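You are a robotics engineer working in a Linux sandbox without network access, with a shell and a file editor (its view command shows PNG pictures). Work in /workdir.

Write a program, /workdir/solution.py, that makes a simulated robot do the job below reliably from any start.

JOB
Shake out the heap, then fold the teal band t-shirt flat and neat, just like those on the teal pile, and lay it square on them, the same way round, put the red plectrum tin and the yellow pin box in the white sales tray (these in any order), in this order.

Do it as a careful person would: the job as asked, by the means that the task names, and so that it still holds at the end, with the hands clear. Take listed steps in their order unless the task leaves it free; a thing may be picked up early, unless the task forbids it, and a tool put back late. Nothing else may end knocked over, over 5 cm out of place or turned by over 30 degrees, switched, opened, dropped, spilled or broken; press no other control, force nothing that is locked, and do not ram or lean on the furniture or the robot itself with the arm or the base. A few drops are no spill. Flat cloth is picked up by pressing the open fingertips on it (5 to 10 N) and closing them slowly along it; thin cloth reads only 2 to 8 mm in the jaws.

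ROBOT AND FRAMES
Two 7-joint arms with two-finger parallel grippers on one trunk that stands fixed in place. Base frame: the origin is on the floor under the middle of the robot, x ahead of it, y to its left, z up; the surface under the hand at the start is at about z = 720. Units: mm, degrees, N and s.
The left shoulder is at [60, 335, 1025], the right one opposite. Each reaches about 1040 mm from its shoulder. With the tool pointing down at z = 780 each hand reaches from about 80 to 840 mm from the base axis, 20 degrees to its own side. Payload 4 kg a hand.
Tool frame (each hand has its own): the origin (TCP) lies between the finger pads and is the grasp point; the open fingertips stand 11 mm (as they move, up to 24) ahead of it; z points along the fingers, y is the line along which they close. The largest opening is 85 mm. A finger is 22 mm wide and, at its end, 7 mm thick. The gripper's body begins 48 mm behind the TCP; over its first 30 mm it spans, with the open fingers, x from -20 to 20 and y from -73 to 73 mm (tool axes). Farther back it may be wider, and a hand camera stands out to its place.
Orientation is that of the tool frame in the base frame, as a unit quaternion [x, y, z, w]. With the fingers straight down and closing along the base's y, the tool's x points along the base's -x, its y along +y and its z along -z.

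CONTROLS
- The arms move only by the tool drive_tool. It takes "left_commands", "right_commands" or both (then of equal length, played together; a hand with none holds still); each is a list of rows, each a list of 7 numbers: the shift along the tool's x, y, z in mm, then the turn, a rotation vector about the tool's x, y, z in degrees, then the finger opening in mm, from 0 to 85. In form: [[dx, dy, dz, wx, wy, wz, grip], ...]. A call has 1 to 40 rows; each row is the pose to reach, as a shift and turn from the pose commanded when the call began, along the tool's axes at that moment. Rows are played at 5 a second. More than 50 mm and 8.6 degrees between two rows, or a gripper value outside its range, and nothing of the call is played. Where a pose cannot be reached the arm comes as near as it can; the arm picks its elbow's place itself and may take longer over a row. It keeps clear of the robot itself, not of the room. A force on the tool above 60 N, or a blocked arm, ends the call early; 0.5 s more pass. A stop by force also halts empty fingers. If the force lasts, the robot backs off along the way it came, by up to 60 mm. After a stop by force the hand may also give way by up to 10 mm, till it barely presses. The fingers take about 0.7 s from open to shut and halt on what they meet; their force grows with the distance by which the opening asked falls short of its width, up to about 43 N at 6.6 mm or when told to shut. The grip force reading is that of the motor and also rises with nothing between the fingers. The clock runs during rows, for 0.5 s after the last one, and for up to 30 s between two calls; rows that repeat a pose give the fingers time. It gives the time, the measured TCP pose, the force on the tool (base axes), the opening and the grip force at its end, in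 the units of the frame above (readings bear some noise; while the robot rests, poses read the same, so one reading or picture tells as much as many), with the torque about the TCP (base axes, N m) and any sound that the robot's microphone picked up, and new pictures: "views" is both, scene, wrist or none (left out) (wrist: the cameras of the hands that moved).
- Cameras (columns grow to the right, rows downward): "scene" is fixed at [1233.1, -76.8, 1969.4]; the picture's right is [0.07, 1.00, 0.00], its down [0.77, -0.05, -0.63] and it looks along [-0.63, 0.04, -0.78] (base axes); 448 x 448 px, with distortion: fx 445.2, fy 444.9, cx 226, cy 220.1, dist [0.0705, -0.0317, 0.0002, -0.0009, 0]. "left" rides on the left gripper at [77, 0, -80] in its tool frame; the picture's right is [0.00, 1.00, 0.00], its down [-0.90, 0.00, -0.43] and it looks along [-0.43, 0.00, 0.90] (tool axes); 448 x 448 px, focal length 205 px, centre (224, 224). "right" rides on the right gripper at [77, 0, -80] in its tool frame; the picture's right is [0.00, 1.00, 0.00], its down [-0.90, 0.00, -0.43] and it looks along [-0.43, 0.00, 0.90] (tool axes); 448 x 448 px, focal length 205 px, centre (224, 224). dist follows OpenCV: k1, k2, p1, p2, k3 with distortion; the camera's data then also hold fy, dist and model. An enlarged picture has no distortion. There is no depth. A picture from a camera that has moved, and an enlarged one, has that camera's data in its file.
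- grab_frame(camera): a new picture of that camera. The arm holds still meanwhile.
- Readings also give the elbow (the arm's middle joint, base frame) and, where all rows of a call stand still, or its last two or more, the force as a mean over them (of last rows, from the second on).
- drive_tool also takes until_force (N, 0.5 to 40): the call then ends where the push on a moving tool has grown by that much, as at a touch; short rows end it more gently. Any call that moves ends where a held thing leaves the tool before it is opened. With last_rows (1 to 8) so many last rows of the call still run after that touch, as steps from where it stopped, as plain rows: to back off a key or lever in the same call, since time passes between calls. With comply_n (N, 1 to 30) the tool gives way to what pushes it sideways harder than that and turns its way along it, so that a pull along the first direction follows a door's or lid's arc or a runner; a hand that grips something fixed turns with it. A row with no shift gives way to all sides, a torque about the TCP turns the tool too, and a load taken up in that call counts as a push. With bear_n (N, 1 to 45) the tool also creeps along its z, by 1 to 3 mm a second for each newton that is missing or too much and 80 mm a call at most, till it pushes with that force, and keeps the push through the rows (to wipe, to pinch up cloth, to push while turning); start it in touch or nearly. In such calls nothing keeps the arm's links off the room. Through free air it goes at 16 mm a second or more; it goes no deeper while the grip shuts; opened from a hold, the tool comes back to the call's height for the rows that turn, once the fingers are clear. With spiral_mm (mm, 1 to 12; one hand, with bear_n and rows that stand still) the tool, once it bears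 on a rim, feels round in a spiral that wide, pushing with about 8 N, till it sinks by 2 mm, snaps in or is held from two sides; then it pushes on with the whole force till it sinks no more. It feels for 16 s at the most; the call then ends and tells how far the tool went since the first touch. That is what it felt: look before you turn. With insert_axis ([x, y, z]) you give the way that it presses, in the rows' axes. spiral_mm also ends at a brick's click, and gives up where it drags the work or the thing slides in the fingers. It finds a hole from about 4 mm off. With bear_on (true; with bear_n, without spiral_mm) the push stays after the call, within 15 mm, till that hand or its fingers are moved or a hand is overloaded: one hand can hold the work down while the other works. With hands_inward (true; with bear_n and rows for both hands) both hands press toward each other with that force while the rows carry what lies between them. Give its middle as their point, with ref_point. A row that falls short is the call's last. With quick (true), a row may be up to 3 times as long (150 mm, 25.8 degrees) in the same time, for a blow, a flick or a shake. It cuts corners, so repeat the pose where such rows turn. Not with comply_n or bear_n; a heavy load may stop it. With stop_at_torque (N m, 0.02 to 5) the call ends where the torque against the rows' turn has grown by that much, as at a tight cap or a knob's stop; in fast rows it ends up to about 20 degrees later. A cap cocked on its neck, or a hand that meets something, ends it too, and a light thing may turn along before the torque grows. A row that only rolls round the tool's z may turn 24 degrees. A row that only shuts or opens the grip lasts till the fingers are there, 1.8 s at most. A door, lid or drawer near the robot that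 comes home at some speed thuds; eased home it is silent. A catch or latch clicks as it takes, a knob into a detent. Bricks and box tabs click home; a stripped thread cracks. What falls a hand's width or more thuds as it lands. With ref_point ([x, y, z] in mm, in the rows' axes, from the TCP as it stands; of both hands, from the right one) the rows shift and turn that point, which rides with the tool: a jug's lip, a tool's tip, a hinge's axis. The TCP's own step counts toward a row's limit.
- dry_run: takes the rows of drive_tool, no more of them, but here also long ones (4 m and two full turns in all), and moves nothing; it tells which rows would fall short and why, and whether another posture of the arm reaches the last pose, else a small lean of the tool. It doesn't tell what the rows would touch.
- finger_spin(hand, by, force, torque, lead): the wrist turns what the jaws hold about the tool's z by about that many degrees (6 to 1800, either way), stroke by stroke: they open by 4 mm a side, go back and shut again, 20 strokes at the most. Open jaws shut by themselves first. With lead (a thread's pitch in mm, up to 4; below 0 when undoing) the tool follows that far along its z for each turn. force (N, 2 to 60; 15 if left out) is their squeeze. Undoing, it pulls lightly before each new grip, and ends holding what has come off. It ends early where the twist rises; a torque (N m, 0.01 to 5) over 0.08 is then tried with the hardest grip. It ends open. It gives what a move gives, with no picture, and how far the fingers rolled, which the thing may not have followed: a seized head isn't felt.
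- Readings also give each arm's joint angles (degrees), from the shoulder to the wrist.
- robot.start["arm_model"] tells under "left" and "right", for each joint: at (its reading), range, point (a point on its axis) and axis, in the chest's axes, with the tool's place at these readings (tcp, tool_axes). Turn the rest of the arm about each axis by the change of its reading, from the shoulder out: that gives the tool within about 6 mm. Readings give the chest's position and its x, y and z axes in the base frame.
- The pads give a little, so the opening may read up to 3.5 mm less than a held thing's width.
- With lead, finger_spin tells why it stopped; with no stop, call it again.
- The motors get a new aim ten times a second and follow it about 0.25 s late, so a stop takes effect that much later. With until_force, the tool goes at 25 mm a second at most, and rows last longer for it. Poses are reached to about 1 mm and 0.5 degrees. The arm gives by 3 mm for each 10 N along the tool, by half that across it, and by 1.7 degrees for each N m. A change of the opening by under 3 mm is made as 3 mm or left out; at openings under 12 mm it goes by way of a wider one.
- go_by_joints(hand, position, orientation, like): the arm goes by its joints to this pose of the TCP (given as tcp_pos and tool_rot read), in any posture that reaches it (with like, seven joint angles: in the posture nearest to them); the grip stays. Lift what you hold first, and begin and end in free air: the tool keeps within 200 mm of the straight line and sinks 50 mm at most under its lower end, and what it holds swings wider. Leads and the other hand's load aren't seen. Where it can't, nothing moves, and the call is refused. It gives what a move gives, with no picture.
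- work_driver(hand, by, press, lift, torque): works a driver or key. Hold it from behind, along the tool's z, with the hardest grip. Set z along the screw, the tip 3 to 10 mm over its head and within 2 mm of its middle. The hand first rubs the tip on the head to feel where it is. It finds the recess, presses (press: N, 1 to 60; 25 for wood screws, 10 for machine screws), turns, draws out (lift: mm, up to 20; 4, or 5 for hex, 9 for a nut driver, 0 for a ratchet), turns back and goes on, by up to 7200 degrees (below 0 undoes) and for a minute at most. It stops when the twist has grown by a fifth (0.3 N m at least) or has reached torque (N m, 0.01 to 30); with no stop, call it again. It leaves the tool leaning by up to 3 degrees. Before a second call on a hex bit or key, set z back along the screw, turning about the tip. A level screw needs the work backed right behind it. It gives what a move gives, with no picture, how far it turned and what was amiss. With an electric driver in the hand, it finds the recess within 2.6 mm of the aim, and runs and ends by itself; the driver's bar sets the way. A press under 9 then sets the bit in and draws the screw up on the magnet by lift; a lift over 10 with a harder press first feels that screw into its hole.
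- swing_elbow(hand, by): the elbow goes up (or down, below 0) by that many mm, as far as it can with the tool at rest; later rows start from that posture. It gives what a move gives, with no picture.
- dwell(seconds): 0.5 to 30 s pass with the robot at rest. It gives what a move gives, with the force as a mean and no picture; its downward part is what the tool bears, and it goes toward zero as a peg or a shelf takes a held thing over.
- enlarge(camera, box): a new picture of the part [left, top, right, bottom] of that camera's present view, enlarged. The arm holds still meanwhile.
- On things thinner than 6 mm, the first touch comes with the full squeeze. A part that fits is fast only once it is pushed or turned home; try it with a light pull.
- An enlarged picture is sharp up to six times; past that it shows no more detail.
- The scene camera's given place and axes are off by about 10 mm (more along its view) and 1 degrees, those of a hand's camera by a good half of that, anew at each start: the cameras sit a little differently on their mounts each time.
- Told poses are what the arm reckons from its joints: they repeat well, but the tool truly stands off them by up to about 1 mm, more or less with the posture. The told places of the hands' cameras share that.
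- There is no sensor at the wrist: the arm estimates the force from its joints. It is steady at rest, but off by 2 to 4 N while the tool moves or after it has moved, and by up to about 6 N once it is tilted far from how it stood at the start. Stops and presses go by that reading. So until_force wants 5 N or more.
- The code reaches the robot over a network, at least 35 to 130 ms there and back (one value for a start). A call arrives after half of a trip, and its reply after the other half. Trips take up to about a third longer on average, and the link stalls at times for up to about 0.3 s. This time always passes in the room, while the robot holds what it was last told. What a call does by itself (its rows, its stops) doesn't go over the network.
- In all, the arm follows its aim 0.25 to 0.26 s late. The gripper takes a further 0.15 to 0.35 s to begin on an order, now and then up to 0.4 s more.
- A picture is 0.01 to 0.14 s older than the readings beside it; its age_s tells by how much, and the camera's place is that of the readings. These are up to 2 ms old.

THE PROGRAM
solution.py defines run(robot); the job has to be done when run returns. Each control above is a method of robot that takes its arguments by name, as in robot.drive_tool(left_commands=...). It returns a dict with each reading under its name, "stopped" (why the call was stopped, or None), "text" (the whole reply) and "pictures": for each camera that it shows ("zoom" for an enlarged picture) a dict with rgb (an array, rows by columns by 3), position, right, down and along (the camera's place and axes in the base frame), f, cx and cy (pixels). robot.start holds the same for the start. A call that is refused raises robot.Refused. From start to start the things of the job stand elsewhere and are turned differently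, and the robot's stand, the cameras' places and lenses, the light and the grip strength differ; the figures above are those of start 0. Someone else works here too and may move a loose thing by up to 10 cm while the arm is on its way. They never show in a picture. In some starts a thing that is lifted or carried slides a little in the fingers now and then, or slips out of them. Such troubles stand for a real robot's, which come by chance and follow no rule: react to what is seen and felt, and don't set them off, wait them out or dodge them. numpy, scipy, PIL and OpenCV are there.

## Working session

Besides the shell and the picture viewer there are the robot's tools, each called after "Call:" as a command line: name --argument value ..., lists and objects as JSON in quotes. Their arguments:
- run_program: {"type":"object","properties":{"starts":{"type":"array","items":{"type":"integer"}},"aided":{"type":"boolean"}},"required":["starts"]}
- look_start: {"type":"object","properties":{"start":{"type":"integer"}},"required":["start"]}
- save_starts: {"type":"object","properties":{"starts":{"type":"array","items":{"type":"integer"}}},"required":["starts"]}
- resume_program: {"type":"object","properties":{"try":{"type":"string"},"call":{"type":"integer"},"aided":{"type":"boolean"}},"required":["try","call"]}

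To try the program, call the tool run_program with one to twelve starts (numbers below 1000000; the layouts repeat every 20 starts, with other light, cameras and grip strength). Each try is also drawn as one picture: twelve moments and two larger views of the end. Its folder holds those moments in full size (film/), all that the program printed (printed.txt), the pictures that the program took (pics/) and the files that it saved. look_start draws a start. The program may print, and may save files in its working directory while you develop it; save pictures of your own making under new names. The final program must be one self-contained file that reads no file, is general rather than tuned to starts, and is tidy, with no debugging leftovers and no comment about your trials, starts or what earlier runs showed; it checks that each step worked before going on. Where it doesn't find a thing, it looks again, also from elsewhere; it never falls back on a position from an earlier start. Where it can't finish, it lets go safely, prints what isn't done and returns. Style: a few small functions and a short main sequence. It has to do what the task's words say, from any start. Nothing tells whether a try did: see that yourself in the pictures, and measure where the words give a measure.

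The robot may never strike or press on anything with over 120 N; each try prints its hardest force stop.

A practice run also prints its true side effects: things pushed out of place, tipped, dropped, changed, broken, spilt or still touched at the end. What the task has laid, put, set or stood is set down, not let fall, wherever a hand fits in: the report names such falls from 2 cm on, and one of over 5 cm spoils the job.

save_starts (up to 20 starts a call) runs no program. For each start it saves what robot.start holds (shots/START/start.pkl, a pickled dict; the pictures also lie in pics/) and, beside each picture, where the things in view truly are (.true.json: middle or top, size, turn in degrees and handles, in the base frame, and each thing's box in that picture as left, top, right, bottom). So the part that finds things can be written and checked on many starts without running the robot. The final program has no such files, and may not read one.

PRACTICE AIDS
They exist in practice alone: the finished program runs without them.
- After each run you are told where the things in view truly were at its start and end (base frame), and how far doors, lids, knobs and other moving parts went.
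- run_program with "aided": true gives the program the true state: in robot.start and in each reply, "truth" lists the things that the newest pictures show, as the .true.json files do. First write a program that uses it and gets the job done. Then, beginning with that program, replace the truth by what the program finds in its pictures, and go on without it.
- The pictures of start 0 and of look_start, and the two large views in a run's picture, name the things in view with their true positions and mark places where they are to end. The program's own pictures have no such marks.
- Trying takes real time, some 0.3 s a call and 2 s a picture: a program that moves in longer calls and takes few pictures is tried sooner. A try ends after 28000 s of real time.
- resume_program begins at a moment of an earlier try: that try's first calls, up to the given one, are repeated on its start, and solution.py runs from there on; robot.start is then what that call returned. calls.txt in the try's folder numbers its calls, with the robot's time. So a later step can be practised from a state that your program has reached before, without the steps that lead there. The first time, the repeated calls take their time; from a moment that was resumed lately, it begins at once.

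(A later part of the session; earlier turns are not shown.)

```bash
cd /workdir && cat dev/vision.py dev/calib.py dev/survey1.py dev/survey2.py dev/survey3.py
```

```text
# ---------------------------------------------------------------- pictures

CAMERA_IN_TOOL = np.array([77.0, 0.0, -80.0]) - TIPS
CAMERA_AXES_IN_TOOL = np.array([[0, 1, 0], [-0.9026, 0, -0.4305], [-0.4305, 0, 0.9026]])
CELL = 2.0


class View:
    """A picture with its camera. The mount's error (shift in mm, turn in degrees, tool axes) is taken out."""

    def __init__(self, picture, hand=None, tool=None, mount=np.zeros(6)):
        self.picture, self.rgb, self.hand, self.tool = picture, picture["rgb"], hand, tool
        self.focal, self.middle = picture["f"], np.array([picture["cx"], picture["cy"]]) - 0.5
        self.correct(mount)

    def correct(self, mount):
        self.origin = np.array(self.picture["position"], float)
        self.axes = np.array([self.picture[k] for k in ("right", "down", "along")], float)
        if self.tool is not None:
            self.origin = self.origin + self.tool.apply(mount[:3])
            self.axes = Rotation.from_rotvec(self.tool.apply(mount[3:]), degrees=True).apply(self.axes)

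    def pixels(self, points):
        seen = (points - self.origin) @ self.axes.T
        return self.middle + self.focal * seen[..., :2] / np.maximum(seen[..., 2:], 1e-3)

    def rays(self, pixels):
        flat = (np.asarray(pixels, float) - self.middle) / self.focal
        return np.concatenate([flat, np.ones_like(flat[..., :1])], axis=-1) @ self.axes

    def on_level(self, pixels, z):
        rays = self.rays(pixels)
        return self.origin[:2] + rays[..., :2] * (z - self.origin[2]) / rays[..., 2:]

    def from_above(self, grid, z):
        """The picture laid on the grid at height z, and where it is neither cut off nor hidden by the fingers."""
        points = np.dstack([grid.points, np.full(grid.points.shape[:2], z)]).astype(np.float32)
        pixels = self.pixels(points).astype(np.float32)
        shown = ((pixels > 0) & (pixels < np.array(self.rgb.shape[1::-1]) - 1)).all(axis=-1)
        if self.tool is not None:
            right, down, along = np.moveaxis((points - self.origin) @ self.tool.apply(CAMERA_AXES_IN_TOOL).T, -1, 0)
            shown &= (down < 0.1 * along) | ((np.abs(right) < 0.25 * along) & (down < 0.6 * along))
        return cv2.remap(self.rgb, pixels, None, cv2.INTER_LINEAR), shown


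class Grid:
    """A square of level cells; rows run along ahead, columns to its left."""

    def __init__(self, middle, half, ahead=(1.0, 0.0), cell=CELL):
        self.cell, self.axes = cell, np.array([ahead, leftward(ahead)], float)
        self.corner = np.asarray(middle, float)[:2] - half * self.axes.sum(axis=0)
        self.points = self.place(np.moveaxis(np.indices((int(2 * half / cell),) * 2), 0, -1))

    def place(self, cells):
        return self.corner + np.asarray(cells) * self.cell @ self.axes

    def cells(self, places):
        return (np.asarray(places) - self.corner) @ self.axes.T / self.cell


def channels(rgb):
    return np.moveaxis(cv2.GaussianBlur(rgb, (3, 3), 0.7).astype(np.float32), -1, 0)


def is_teal(rgb):
    r, g, b = channels(rgb)
    return (g - r > 0.1 * (g + r) + 3) & (b < 1.3 * g) & (b > 0.6 * g)


def is_wood(rgb):
    r, g, b = channels(rgb)
    return (r - b > 0.12 * (r + b)) & (r > 0.95 * g) & (g > 0.52 * r) & (b > 0.22 * r) & (r > 45)


def disc(radius):
    return cv2.getStructuringElement(cv2.MORPH_ELLIPSE, (2 * int(radius) + 1,) * 2)


def morph(mask, how, radius):
    return cv2.morphologyEx(mask.astype(np.uint8), how, disc(radius)) > 0


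def blobs(mask, least):
    """The connected parts with at least so many cells, holes filled, the largest first."""
    count, labels, stats, _ = cv2.connectedComponentsWithStats(mask.astype(np.uint8))
    order = [i for i in np.argsort(-stats[:, cv2.CC_STAT_AREA]) if i and stats[i, cv2.CC_STAT_AREA] >= least]
    return [ndimage.binary_fill_holes(labels == i) for i in order]


class Eyes:
    """Aims the hand cameras and takes their pictures."""

    def __init__(self, arms):
        self.arms, self.mount = arms, {h: np.zeros(6) for h in HANDS}

    def view(self, hand, picture):
        return View(picture, hand, self.arms.rotation(hand), self.mount[hand])

    def whole(self, hand):
        return self.view(hand, self.arms.robot.grab_frame(camera=hand)["pictures"][hand])

    def close_up(self, hand, target, radius):
        tool = self.arms.rotation(hand)
        rim = np.array([target + at(radius * heading(a), 0) for a in range(0, 360, 30)])
        seen = tool.inv().apply(rim - self.arms.place(hand)) - CAMERA_IN_TOOL
        seen = seen @ CAMERA_AXES_IN_TOOL.T
        lens = self.arms.lens[hand]
        pixels = lens["middle"] + lens["focal"] * seen[:, :2] / np.maximum(seen[:, 2:], 1)
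        side = int(np.clip(np.ptp(pixels, axis=0).max(), lens["size"] / 6, lens["size"]))
        corner = np.clip((pixels.min(axis=0) + pixels.max(axis=0) - side) / 2, 0, lens["size"] - side).astype(int)
        reply = self.arms.robot.enlarge(camera=hand, box=[*corner.tolist(), *(corner + side).tolist()])
        return self.view(hand, reply["pictures"]["zoom"])

    def aim(self, hand, target, offset, yaw):
        """The pose with the camera at target + offset, or as near as the arm gets, looking at target."""
        camera = target + np.asarray(offset, float)
        inward = -at(self.arms.outward(hand, camera), 0)
        for back, up in sorted(product(range(-100, 500, 20), range(-100, 201, 20)), key=lambda s: np.hypot(*s)):
            spot = camera + back * inward + [0, 0, up]
            sight = unit(target - spot)
            lean = unit(sight[:2]) * np.degrees(np.arccos(-sight[2])) - 7 * heading(yaw)
            place = spot - tool_rotation(yaw, lean).apply(CAMERA_IN_TOOL)
            if self.arms.reaches(hand, place, lean):
                return Pose(place, yaw, lean, 85)
        raise Trouble(f"the {hand} camera cannot be aimed at {target.round()}")


def shared_marks(first, second, grid, z):
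    """Pixels of the same marks in two views, and for those on bare wood the direction across its grain (else zero)."""
    maps, usable, wood = [], True, True
    for view in (first, second):
        rgb, shown = view.from_above(grid, z)
        tone = np.log(channels(rgb).sum(axis=0) + 20)
        maps.append(np.clip(128 + 500 * (tone - cv2.GaussianBlur(tone, (0, 0), 8)), 0, 255).astype(np.uint8))
        usable, wood = usable & morph(shown, cv2.MORPH_ERODE, 10), wood & morph(is_wood(rgb), cv2.MORPH_ERODE, 10)
    marks = cv2.goodFeaturesToTrack(maps[0], 300, 0.001, 12, mask=usable.astype(np.uint8), blockSize=9)
    if marks is None:
        return np.zeros((3, 0, 2))
    there, found, _ = cv2.calcOpticalFlowPyrLK(*maps, marks, None, winSize=(21, 21))
    back = cv2.calcOpticalFlowPyrLK(*maps[::-1], there, None, winSize=(21, 21))[0]
    marks, there, back = (cells[:, 0, ::-1] for cells in (marks, there, back))
    index = tuple(marks.astype(int).T)
    across = wood[index][:, None] * cv2.cornerEigenValsAndVecs(maps[0], 21, 5)[index][:, [3, 2]]
    good = (found[:, 0] > 0) & (np.linalg.norm(back - marks, axis=1) < 0.3)
    good &= np.abs(((there - marks) * across).sum(axis=1)) * grid.cell < 26
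    places = [np.insert(grid.place(cells[good]), 2, z, axis=1) for cells in (marks, there)]
    return first.pixels(places[0]), second.pixels(places[1]), across[good] @ grid.axes


def mount_errors(pairs, table):
    """The errors of both camera mounts that make the rays to shared marks meet, those on wood at the table."""
    def misfit(errors, slack):
        mounts, gaps = dict(zip(HANDS, errors.reshape(2, 6))), [errors / likely]
        for first, second, here, there, across in pairs:
            for view in (first, second):
                view.correct(mounts[view.hand])
            apart = ((first.on_level(here, table) - second.on_level(there, table)) * across).sum(axis=1)
            normal = np.cross(first.rays(here), second.rays(there))
            skew = normal @ (second.origin - first.origin) / np.linalg.norm(normal, axis=1)
            gaps.append(np.arctan(np.where(across.any(axis=1), apart, skew) / slack))
        return np.concatenate(gaps)

    errors, likely = np.zeros(12), np.tile([5, 5, 5, 0.5, 0.5, 0.5], 2)
    for slack in (10, 4, 2):
        errors = optimize.least_squares(misfit, errors, args=(slack,), max_nfev=12).x
    return dict(zip(HANDS, errors.reshape(2, 6)))


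def teal_things(views, table):
    """Rough places of the heap (teal with bare table round it) and the pile (teal with a board round it)."""
    grid, found = Grid((300, 0), 1200, cell=6), []
    for view in views:
        rgb, shown = view.from_above(grid, table + 55)
        wood = is_wood(rgb)
        for blob in blobs(morph(is_teal(rgb) & shown, cv2.MORPH_CLOSE, 1), 9000 / 36):
            ring = morph(blob, cv2.MORPH_DILATE, 6) & ~morph(blob, cv2.MORPH_DILATE, 1) & shown
            around = morph(blob, cv2.MORPH_DILATE, 25) & ~blob & shown
            if wood[around].mean() > 0.3:
                found.append((wood[ring].mean(), grid.points[blob].mean(axis=0)))
    bare, heap = max(found, key=lambda f: f[0], default=(0, None))
    piles = [place for share, place in found if share < 0.6 and np.linalg.norm(place - heap) > 300]
    return (heap, np.median(piles, axis=0)) if bare > 0.6 and piles else None


def near_edge(views, heap, pile, table):
    """The direction into the table and the point of its near edge before the gap between heap and pile."""
    middle = (heap + pile) / 2
    grid = Grid(middle, 360, leftward(unit(pile - heap)) * np.sign(leftward(pile - heap) @ middle), 3)
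    step, count = 0, 0
    for view in views:
        rgb, shown = view.from_above(grid, table)
        r, g, b = np.log(channels(rgb) + 6)
        shown = morph(shown & ~is_teal(rgb), cv2.MORPH_ERODE, 3)
        step, count = step + shown * np.clip(np.gradient(2 * r - b, axis=0), -0.1, 0.1), count + shown
    offsets, lines = grid.points - middle, []
    for turn in np.arange(-25, 25, 0.5):
        ahead = heading(bearing(grid.axes[0]) + turn)
        gap = np.abs(offsets @ leftward(ahead)) < 250
        rows = np.clip(offsets[gap] @ ahead / -3, 0, 120).astype(int)
        rise = np.bincount(rows, step[gap], 121) / (np.bincount(rows, count[gap], 121) + 60)
        lines += [(rise[row], -3 * (row + 0.5), ahead) for row in range(1, 120)]
    strongest = max(line[0] for line in lines)
    first = max(depth for rise, depth, _ in lines if rise > 0.6 * strongest)
    _, depth, ahead = max((line for line in lines if line[1] > first - 20), key=lambda line: line[0])
    return ahead, middle + depth * ahead


def things_on_table(views, grid, table, bare):
    """The cells that more of the views than not show in another colour than the bare place has."""
    votes = 0
    for view in views:
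        rgb, shown = view.from_above(grid, table)
        r, g, b = np.log(channels(rgb) + 4)
        sample = shown & (np.linalg.norm(grid.points - bare, axis=-1) < 120)
        if sample.any():
            warm, green = r - b, g - 0.62 * r - 0.38 * b
            glare = (g > np.median(g[sample]) + 0.1) & (warm > 0.05)
            odd = (warm < 0.5 * np.median(warm[sample])) & ~glare | (np.abs(green - np.median(green[sample])) > 0.13)
            votes = votes + shown * np.where(odd, 1.01, -1)
    return votes > 0


class Bench:
    """The table top. Places on it are told by their depth from the near edge and their distance left of the origin."""

    def __init__(self, z, ahead, origin, views):
        self.z, self.ahead, self.left, self.origin = z, ahead, leftward(ahead), origin
        self.grid = Grid(origin + 400 * ahead, 700, ahead, 4)
        self.things = things_on_table(views, self.grid, z, origin + 150 * ahead) & (self.depth(self.grid.points) > 20)
        self.things = morph(self.things, cv2.MORPH_OPEN, 1)
        self.board = self.things

    def sort_things(self, heap, pile):
        """Forgets the heap and notes which of the other things is the board."""
        count, labels = cv2.connectedComponents(self.things.astype(np.uint8))
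        near = [np.isin(labels, labels[self.things & (np.linalg.norm(self.grid.points - p, axis=-1) < 60)]) for p in (heap, pile)]
        self.things, self.board = self.things & ~near[0], ndimage.binary_fill_holes(near[1])
        self.gaps = ndimage.distance_transform_edt(~(self.things | self.board)) * self.grid.cell

    def lookup(self, layer, places):
        return ndimage.map_coordinates(layer.astype(float), np.moveaxis(self.grid.cells(places), -1, 0), order=1, mode="nearest")

    def clearance(self, places):
        return self.lookup(self.gaps, np.reshape(places, (-1, 2))).min()

    def depth(self, places):
        return (np.asarray(places)[..., :2] - self.origin) @ self.ahead

    def spot(self, depth, side):
        return self.origin + depth * self.ahead + side * self.left

    def above(self, place, height):
        return at(place, self.z + height)


def feel_top(arms, hand, place, guess):
    """The height of the top at that place, by a light touch."""
    arms.move({hand: [Pose(at(place, guess + 100), grip=0), Pose(at(place, guess + 30))], OTHER[hand]: [rest_pose(arms, OTHER[hand], at(place, guess))]})
    start = arms.pose(hand)
    path = [Pose(start.place - [0, 0, 5 * k], start.yaw, start.lean, 0) for k in range(1, 17)]
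    if not arms.play({hand: path}, until_force=7)["stopped"]:
        raise Trouble("no top was felt")
    return arms.place(hand)[2] - tip_drop(start.lean)


def tip_drop(lean):
    """How far the edge of a leaning fingertip is below its middle."""
    return 11 * np.sin(np.radians(np.hypot(*lean)))


def rest_pose(arms, hand, busy):
    """High up on the hand's own side, well away from a place on the table where the other hand works."""
    side = SIDE[hand] * max(SIDE[hand] * arms.shoulder[hand][1] + 120, SIDE[hand] * busy[1] + 500)
    place = np.array([arms.shoulder[hand][0] + 380, side, busy[2] + 380])
    return Pose(place, arms.easy_yaw(hand, place), None, 85)


def look_down(eyes, target, left, radius, hands=HANDS):
    """Close-ups of target by the hands, from either side above it."""
    arms = eyes.arms
    offset = {h: at(SIDE[h] * 170 * left * (len(hands) - 1), 200 + 0.9 * radius) for h in hands}
    arms.move({h: [Pose(at(arms.place(h), max(arms.place(h)[2], target[2] + 110))),
                   eyes.aim(h, target, offset[h], arms.easy_yaw(h, target + offset[h], left))] for h in hands})
    return [eyes.close_up(h, target, radius) for h in hands]


def survey(arms, eyes, pictures):
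    """Finds heap and pile, takes the cameras' errors out and maps the table between the two."""
    found = teal_things([eyes.view(h, pictures[h]) for h in HANDS] + [View(pictures["scene"])], TABLE_GUESS)
    if found is None:
        raise Trouble("the heap and the pile were not found")
    heap, pile = found
    middle, left = (heap + pile) / 2, unit(heap - pile) * np.sign(leftward(pile) @ heap)
    ahead = -leftward(left)
    targets = dict(zip(HANDS, sorted((heap, pile), key=lambda p: -p @ left)))
    near = {h: [] for h in HANDS}
    for turn, depth, inward in ((-90, -100, 0), (90, 50, 0), (0, 0, 110)):
        arms.move({h: [eyes.aim(h, at(p, TABLE_GUESS), at(depth * ahead - SIDE[h] * inward * left, 440),
                                arms.easy_yaw(h, p) + SIDE[h] * turn)] for h, p in targets.items()})
        for h, p in targets.items():
            near[h].append(eyes.close_up(h, at(p, TABLE_GUESS + 30), 240))
    wide = look_down(eyes, at(middle + 40 * ahead, TABLE_GUESS), left, 360) + [eyes.whole(h) for h in HANDS]
    hand = min(HANDS, key=lambda h: abs(np.linalg.norm(middle - arms.shoulder[h][:2]) - 500))
    table = feel_top(arms, hand, middle, TABLE_GUESS)
    pairs = [(a, b, targets[h]) for h in HANDS for a, b in combinations(near[h], 2)] + [(*wide[:2], middle)]
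    eyes.mount = mount_errors([(a, b, *shared_marks(a, b, Grid(p, 350), table)) for a, b, p in pairs], table)
    for view in wide:
        view.correct(eyes.mount[view.hand])
    bench = Bench(table, *near_edge(wide[2:], heap, pile, table), wide)
    bench.sort_things(heap, pile)
    return bench, heap, pile
```

```bash
cd /workdir && cat dev/shape.py dev/things.py dev/show.py dev/lg.py dev/state.py; ls runs; cat runs/030_start0/printed.txt; python dev/lg.py 030_start0 0 100 c | cut -c1-220
```

```text
# ---------------------------------------------------------------- the shirt's outline

HEM, HALF_WIDTH = 420.0, 156.0
HALF_SHIRT = np.array([(-1, 0), (-8, 30), (-15, 44), (-1, 60), (31, 128), (85, 250), (171, 198), (161, HALF_WIDTH),
                       (HEM, HALF_WIDTH), (HEM, 0)])
SHIRT = np.vstack([HALF_SHIRT, HALF_SHIRT[-2:0:-1] * [1, -1]])


class Frame:
    """A level frame: places are told by their distance along its axis and to the left of that."""

    def __init__(self, origin, axis):
        self.origin, self.axis, self.left = np.asarray(origin, float), unit(axis), leftward(unit(axis))

    def spot(self, along, side):
        return self.origin + np.multiply.outer(along, self.axis) + np.multiply.outer(side, self.left)

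    def local(self, places):
        return (np.asarray(places)[..., :2] - self.origin) @ np.array([self.axis, self.left]).T


class Outline:
    """The shirt as seen from above."""

    def __init__(self, views, bench, middle, height=3):
        self.grid, self.views = Grid(middle, 480, bench.ahead), views
        allowed = (bench.depth(self.grid.points) > 0) & (bench.lookup(bench.board, self.grid.points) < 0.5)
        cloth, bare, printed = False, False, []
        for view in views:
            rgb, shown = view.from_above(self.grid, bench.z + height)
            teal = is_teal(rgb) & shown & allowed
            filled = ndimage.binary_fill_holes(morph(teal, cv2.MORPH_CLOSE, 2))
            cloth, bare = cloth | filled, bare | (shown & ~filled)
            printed.append(np.sum(filled & ~teal & (rgb[..., 0] > 0.9 * rgb[..., 1])) * CELL ** 2)
        parts = blobs(morph(cloth & ~bare, cv2.MORPH_OPEN, 1), 5000 / CELL ** 2)
        if not parts:
            raise Trouble("the shirt is not in sight")
        self.mask = min(parts, key=lambda part: np.linalg.norm(self.grid.points[part].mean(axis=0) - middle))
        self.points, self.print_shows = self.grid.points[self.mask], max(printed) > 1500
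        self.inside = CELL * (ndimage.distance_transform_edt(self.mask) - ndimage.distance_transform_edt(~self.mask))

    def depth_in(self, places):
        return ndimage.map_coordinates(self.inside, np.moveaxis(self.grid.cells(places), -1, 0), order=1, mode="nearest")

    def tip(self, score):
        """The point of the cloth that scores highest, and the direction from there into the cloth."""
        corner = self.points[np.argmax(score(self.points))]
        return corner, unit(self.points[np.linalg.norm(self.points - corner, axis=1) < 50].mean(axis=0) - corner)

    def hem(self, ahead):
        """How nearly the end from which the cloth runs ahead has the shape of the hem, and the frame at its middle."""
        fits = []
        for turn in range(-40, 41):
            frame = Frame(np.zeros(2), heading(bearing(ahead) + turn))
            along, side = frame.local(self.points[::3]).T
            end = np.percentile(along, 0.5)
            band = side[along < end + 140]
            low, high = np.percentile(band, [1, 99])
            filled = 3 * len(band) * CELL ** 2 / (140 * max(high - low + 6, 2 * HALF_WIDTH - 20))
            fits.append((filled * min(1, (2 * HALF_WIDTH + 20) / (high - low)), Frame(frame.spot(end, (low + high) / 2), frame.axis)))
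        return max(fits, key=lambda fit: fit[0])

    def shirt_frame(self, hem):
        """The frame at the neck, pointing to the hem, in which the flat shirt fits this outline best."""
        rim = np.vstack([np.linspace(a, b, int(np.linalg.norm(b - a) / 8) + 1, endpoint=False)
                         for a, b in zip(SHIRT, np.roll(SHIRT, -1, axis=0))])
        rim = rim[(np.abs(rim[:, 1]) < 170) & (rim[:, 0] < HEM - 30)]

        def placed(p):
            return Frame(p[:2], heading(p[2]))

        fit = np.array([*hem.spot(HEM + 10, 0), bearing(-hem.axis)])
        for slack in (30, 10, 4):
            fit = optimize.least_squares(lambda p: np.arctan(self.depth_in(placed(p).spot(*rim.T)) / slack), fit,
                                         x_scale=[1, 1, 0.3], max_nfev=25).x
        return placed(fit)

    def edge(self, start, way):
        """The last place on the cloth, going from start along way."""
        places = start + np.outer(np.arange(0, 450.0), way)
        return places[np.argmax(self.depth_in(places) < 0)]

    def reach(self, frame, along, side):
        """How far the cloth extends to one side of the frame's axis, about that far along it."""
        a, b = frame.local(self.points).T
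        return (side * b[np.abs(a - along) < 40]).max(initial=0)


def box_round(points, axis, play=20):
    """The frame at the middle of the tightest box round the points that lies near axis, and its length and width."""
    boxes = []
    for turn in np.arange(-play, play + 0.1, 0.5):
        frame = Frame(np.zeros(2), heading(bearing(axis) + turn))
        low, high = np.percentile(frame.local(points), [1, 99], axis=0)
        boxes.append((Frame(frame.spot(*(low + high) / 2), frame.axis), (high - low) / 0.98))
    return min(boxes, key=lambda box: box[1].prod())


# ---------------------------------------------------------------- the pile, its board and the small things

TIN, BOX, TRAY = "red plectrum tin", "yellow pin box", "white sales tray"
SIZES = {TIN: (42, 42, 20), BOX: (46, 34, 22), TRAY: (130, 75, 16)}
BOARD_HEIGHT, TRAY_FLOOR = 28.0, 4.0


def colour_of(name, rgb):
    """How red, yellow or white each cell is."""
    r, g, b = channels(rgb)
    if name == TRAY:
        return np.minimum(r, b) / 255
    return np.maximum(r - np.maximum(g, b) if name == TIN else np.minimum(r, g) - b, 0) / (r + g + b + 40)


def shape_of(grid, blob):
    """The frame along the longer side of the blob's tightest box, that box's sides, and the share of it that is filled."""
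    middle, sides, turn = cv2.minAreaRect(grid.points[blob].astype(np.float32))
    frame, sides = Frame(middle, heading(turn + 90 * (sides[1] > sides[0]))), np.sort(sides)[::-1] + grid.cell / 2
    return frame, sides, blob.sum() * grid.cell ** 2 / sides.prod()


def spot_thing(name, view, near, floor):
    """The frame of the blob round near that has the thing's colour and is most like it in shape, or None."""
    grid, size, found = Grid(near, 240, cell=1), np.array(SIZES[name][:2]), []
    rgb, shown = view.from_above(grid, floor + SIZES[name][2])
    colour = colour_of(name, rgb) * shown
    for level in np.linspace(0.2, 0.95 if name == TRAY else 0.4, 9):
        for blob in blobs(morph(ndimage.binary_fill_holes(morph(colour > level, cv2.MORPH_CLOSE, 3)), cv2.MORPH_OPEN, 3), 0.25 * size.prod()):
            frame, sides, filled = shape_of(grid, blob)
            misfit = np.abs(sides - size - 1).max() / (5 + 0.07 * size[0]) + 3 * abs(filled - (0.8 if name == TIN else 0.97))
            if misfit < 1.3 and shown[morph(blob, cv2.MORPH_DILATE, 3)].all():
                found.append((misfit + np.linalg.norm(frame.origin - near) / 300, frame))
    return min(found, key=lambda f: f[0], default=(0, None))[1]


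def teal_top(view, near, z, ahead):
    """The frame and size of the teal top at height z that is nearest to near."""
    grid = Grid(near, 300)
    rgb, shown = view.from_above(grid, z)
    parts = blobs(morph(is_teal(rgb) & shown, cv2.MORPH_CLOSE, 2), 15000 / CELL ** 2)
    if not parts:
        raise Trouble("the pile is not in sight")
    return box_round(min((grid.points[part] for part in parts), key=lambda p: np.linalg.norm(p.mean(axis=0) - near)), ahead, 44)


def board_under(view, pile, bench):
    """The frame and size of the board on which the pile lies."""
    grid = Grid(pile.origin, 300, pile.axis)
    things = things_on_table([view], grid, bench.z + BOARD_HEIGHT, pile.spot(0, 270)) & (bench.depth(grid.points) > 15)
    under = np.linalg.norm(grid.points - pile.origin, axis=-1) < 80
    parts = [part for part in blobs(morph(things, cv2.MORPH_OPEN, 5), 1) if part[under].any()]
    if not parts:
        raise Trouble("the board is not in sight")
    return box_round(grid.points[parts[0]], pile.axis, 2)
"""show.py RUN [cols] [size] [first]: scene snaps as they are, left pictures from above."""
import sys, re, pickle, numpy as np, cv2, os
sys.path.insert(0, '/workdir/dev'); import vis
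runs = sys.argv[1].split(','); cols, size, first = [int(a) for a in sys.argv[2:5]] + [4, 400, 0][len(sys.argv[2:5]):]; ims = []
pat = sys.argv[5] if len(sys.argv) > 5 else ''
for run in runs:
  mine = []
  for l in open(f'/workdir/runs/{run}/log.txt'):
    m = re.match(r'#(\d+) enlarge (\w+)', l)
    if not m or not re.search(pat, l.split('@')[-1]): continue
    k, cam = int(m.group(1)), m.group(2); raw = cam == 'scene' or 'side_view' in l
    if cam == 'right' and not raw and 'find' not in l or cam == 'right' and 'find_packet' in l: continue
    p, t = pickle.load(open(f'/workdir/runs/{run}/pic{k:03d}.pkl', 'rb'))
    if raw or not t: im = cv2.resize(p['rgb'], (size, size), interpolation=cv2.INTER_AREA)
    else:
        c = t['centre']; half = 280 if t['lies_open'] > 0.42 else 170; cell = 2 * half / size
        im = cv2.resize(vis.top(p, c, half, cell, c[2]), (size, size))
        for j, q in enumerate(t['own_corners'] + [t['neck']]):
            px = (int((c[1] + half - q[1]) / cell), int((c[0] + half - q[0]) / cell)); cv2.circle(im, px, 2, (255, 0, 255), -1)
        cv2.line(im, (5, size - 6), (5 + int(50 / cell), size - 6), (255, 255, 255), 1)
    cv2.putText(im, f"{run} #{k} top {t['top_z'] if t else ''}", (3, 12), 0, .4, (255, 255, 0), 1); mine.append(im)
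  ims += mine[first:]
if os.path.exists('/workdir/v/b.png'): os.remove('/workdir/v/b.png')
vis.grid(ims, cols, '/workdir/v/b.png')
import sys, re
f, a = sys.argv[1], int(sys.argv[2]) if len(sys.argv) > 2 else 0
b = int(sys.argv[3]) if len(sys.argv) > 3 else 999; k = 0
for l in open(f'/workdir/runs/{f}/log.txt'):
    m = re.match(r'#(\d+)', l); k = int(m.group(1)) if m else k
    if not a <= k <= b: continue
    l = re.sub(r' real=\d+', '', l.strip()); l = re.sub(r'(\d\d)\.\d+', r'\1', l).replace(', ', ',')
    if 'q' not in sys.argv[4:]: l = re.sub(r' q=\[[^\]]*\]', '', l)
    if re.match(r'#\d+ (enlarge|grab)', l) and 'c' not in sys.argv[4:]: l = ' '.join(l.split()[:3] + l.split()[-2:])
    print(l[:330])
import sys, zlib, base64
open('/workdir/dev/_state.py','w').write('STATE = %r\n' % base64.b64encode(zlib.compress(open(f'/workdir/runs/{sys.argv[1]}/bench.pkl','rb').read())).decode())
002_start0
003_start0
003_start10
003_start6
003_start8
004_start0
004_start10
004_start11
004_start12
004_start20
004_start26
004_start6
004_start8
005_start0
005_start10
005_start11
005_start12
005_start6
005_start8
006_start0
006_start1
006_start13
006_start15
006_start16
006_start18
006_start19
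006_start2
006_start3
006_start5
006_start7
006_start9
007_start0
007_start18
007_start2
007_start5
007_start7
007_start9
008_start0
008_start18
008_start2
008_start5
008_start7
008_start9
009_start7
010_start7
011_start7
012_start7
013_start7
014_start7
015_start7
016_start7
017_start7
018_start7
019_start7
020_start9
021_start16
022_start0
022_start5
022_start7
022_start9
023_start0
024_start0
025_start5
026_start0
027_start0
028_start0
029_start0
030_start0
The folded shirt measures 204 x 203 mm, those on the pile 209 x 176 mm.
GAVE UP the folded shirt is not like those on the pile
#1 t=116 n=2 l [535,147,1142] F[-0.6,-0.5,-0.1] o=85 r [532,-139,1142] F[-1.6,0.6,-0.4] o=85 @lay_flat/look
#2 enlarge left [[832,145,730],[816,-150,730],[480,-207,733],[513,211,728]] [403,19,722] 0.92 755 @lay_flat/look
#3 enlarge right [[832,145,730],[816,-150,730],[480,-207,733],[513,211,728]] [403,19,722] 0.92 755 @lay_flat/look
likeness 0.91 [ 1. -0.]
likeness 1.01 [-1.  0.]
flat True [409.  19.] -2.4 print False
#4 t=118 n=5 l [527,201,751] F[0.7,0.6,-0.7] o=36 r [485,-196,749] F[-0.5,0.2,0.0] o=36 @fold/fold_sides/fold_sleeves/pinch_sides/pinch
#5 t=119 n=3 l [527,199,744] F[-2.8,0.2,9.1] o=36 r [485,-196,746] F[-0.1,-0.2,7.4] o=36 @fold/fold_sides/fold_sleeves/pinch_sides/pinch
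#6 t=121 n=9 l [527,185,746] F[-1.4,2.4,9.3] o=4.0 r [486,-181,747] F[-2.4,-3.8,9.7] o=4.0 @fold/fold_sides/fold_sleeves/pinch_sides/pinch
pinched [array([112.,172.]),array([ 85.,197.])]
#7 t=123 n=4 l [527,219,759] F[-1.6,0.2,0.0] o=4.0 r [485,-203,758] F[-0.1,-1.7,-0.7] o=3.6 @fold/fold_sides/fold_sleeves
#8 t=126 n=10 l [493,12,768] F[-1.5,-0.6,0.0] o=4.0 @fold/fold_sides/fold_sleeves/turn_over
#9 t=128 n=8 l [488,-17,843] F[-1.6,1.0,-0.5] o=24 @fold/fold_sides/fold_sleeves/turn_over/let_go
#10 t=130 n=6 l [438,452,1126] F[0.3,0.4,0.1] o=85 @fold/fold_sides/fold_sleeves
#11 t=133 n=12 r [468,33,769] F[-0.6,-0.9,-0.2] o=3.6 @fold/fold_sides/fold_sleeves/turn_over
#12 t=136 n=8 r [467,62,845] F[-0.9,0.2,-0.3] o=23 @fold/fold_sides/fold_sleeves/turn_over/let_go
#13 t=138 n=7 r [434,-544,1121] F[0.0,0.2,-0.4] o=85 @fold/fold_sides/fold_sleeves
#14 t=141 n=5 l [537,147,1140] F[-1.2,-0.7,-0.8] o=85 r [533,-140,1139] F[0.7,-1.0,0.8] o=85 @fold/fold_sides/look
#15 enlarge left [[820,67,727],[753,-151,730],[479,59,747],[489,-12,733]] [402,12,722] 0.58 753 @fold/fold_sides/look
#16 enlarge right [[820,67,727],[753,-151,730],[479,59,747],[489,-12,733]] [402,12,722] 0.58 753 @fold/fold_sides/look
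#17 t=144 n=8 l [438,453,1123] F[-0.8,0.1,-0.2] o=85 r [734,-122,749] F[0.2,-0.7,0.6] o=36 @fold/fold_sides/fold_corner/pinch_sides/pinch
#18 t=145 n=3 r [735,-121,744] F[-1.6,-2.1,5.3] o=36 @fold/fold_sides/fold_corner/pinch_sides/pinch
#19 t=148 n=9 r [737,-107,745] F[-0.9,-3.5,9.2] o=4.0 @fold/fold_sides/fold_corner/pinch_sides/pinch
pinched [array([333.,113.])]
#20 t=150 n=8 r [792,-64,750] F[-1.2,-2.1,2.8] o=4.0 @fold/fold_sides/fold_corner/turn_over
#21 t=154 n=8 r [813,-46,822] F[1.6,-0.8,-0.8] o=24 @fold/fold_sides/fold_corner/turn_over/let_go
#22 t=157 n=5 l [537,149,1140] F[0.7,0.1,-0.4] o=85 r [534,-140,1141] F[-0.3,0.3,0.1] o=85 @fold/fold_sides/look
#23 enlarge left [[832,113,727],[831,-68,723],[523,43,740],[520,-26,733]] [428,-18,722] 0.57 751 @fold/fold_sides/look
#24 enlarge right [[832,113,727],[831,-68,723],[523,43,740],[520,-26,733]] [428,-18,722] 0.57 751 @fold/fold_sides/look
#25 t=160 n=8 l [809,131,750] F[-0.9,0.3,0.6] o=36 r [437,-542,1123] F[-0.9,-3.3,-0.1] o=85 @fold/fold_sides/fold_corner/pinch_sides/pinch
#26 t=161 n=3 l [811,130,746] F[-2.3,0.5,5.3] o=36 @fold/fold_sides/fold_corner/pinch_sides/pinch
#27 t=164 n=9 l [811,116,748] F[0.5,2.0,8.2] o=4.8 @fold/fold_sides/fold_corner/pinch_sides/pinch
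pinched [array([404.,114.])]
#28 t=166 n=8 l [797,67,751] F[0.0,1.4,3.1] o=4.8 @fold/fold_sides/fold_corner/turn_over
#29 t=169 n=8 l [788,38,824] F[-1.6,0.5,0.4] o=24 @fold/fold_sides/fold_corner/turn_over/let_go
#30 t=171 n=5 l [536,147,1141] F[-0.2,-0.3,-0.8] o=85 r [533,-137,1141] F[0.4,1.6,0.4] o=85 @fold/fold_sides/look
#31 enlarge left [[815,26,732],[824,-79,722],[524,43,741],[520,-25,733]] [429,-18,722] 0.52 756 @fold/fold_sides/look
#32 enlarge right [[815,26,732],[824,-79,722],[524,43,741],[520,-25,733]] [429,-18,722] 0.52 756 @fold/fold_sides/look
widths [(30,78,-87),(100,88,-109),(170,96,-99),(250,106,-90),(330,94,-82),(400,74,-70)] 11 442
#33 t=174 n=6 l [444,83,753] F[0.3,-0.4,-1.6] o=39 r [460,-81,753] F[-1.2,-1.3,0.5] o=39 @fold/fold_in_half/pinch
#34 t=175 n=3 l [446,82,746] F[0.8,1.3,7.4] o=40 r [460,-81,747] F[-0.9,-0.9,6.5] o=40 @fold/fold_in_half/pinch
#35 t=178 n=9 l [461,81,749] F[-3.0,-1.3,7.9] o=2.4 r [478,-79,749] F[-2.2,0.4,8.0] o=4.0 @fold/fold_in_half/pinch
#36 t=180 n=6 l [323,80,751] F[-0.5,0.0,0.0] o=2.4 r [339,-83,752] F[1.1,-0.7,0.9] o=4.0 @fold/fold_in_half
#37 t=184 n=14 l [697,94,765] F[-0.1,-2.7,-0.4] o=2.4 r [699,-85,765] F[-0.3,1.1,1.1] o=4.0 @fold/fold_in_half/turn_over
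#38 t=187 n=8 l [725,96,840] F[-0.6,-0.7,-0.5] o=24 r [727,-86,840] F[0.6,0.0,0.5] o=24 @fold/fold_in_half/turn_over/let_go
#39 t=191 n=7 l [535,139,1017] F[-0.8,0.3,-1.4] o=85 r [535,-131,1018] F[1.0,0.3,-0.8] o=85 @fold/find_packet/look
#40 enlarge left [[699,27,725],[716,-104,731],[652,25,725],[666,-22,730]] [743,-1.0,726] 0.29 755 @fold/find_packet/look
#41 enlarge right [[699,27,725],[716,-104,731],[652,25,725],[666,-22,730]] [743,-1.0,726] 0.29 755 @fold/find_packet/look
box [638.  10.] 2.2 [204. 203.]
#42 t=194 n=7 l [641,257,779] F[0.5,-0.2,-1.5] o=85 @fold/side_view
#43 enlarge left [[699,27,725],[716,-104,731],[652,25,725],[666,-22,730]] [743,-1.0,726] 0.29 755 @fold/side_view
PRINT The folded shirt measures 204 x 203 mm,those on the pile 209 x 176 mm.
PRINT GAVE UP the folded shirt is not like those on the pile
```

```bash
cd /workdir && python dev/show.py 030_start0 3 450 0 && ls start0/pics && cat start0/pics/000_scene.true.json 2>/dev/null | head -50; ls shots | head -30; nproc
```

```text
000_left.json
000_left.png
000_right.json
000_right.png
000_scene.json
000_scene.png
0
1
10
11
12
13
14
15
16
17
18
19
2
3
4
5
6
7
8
9
2
```

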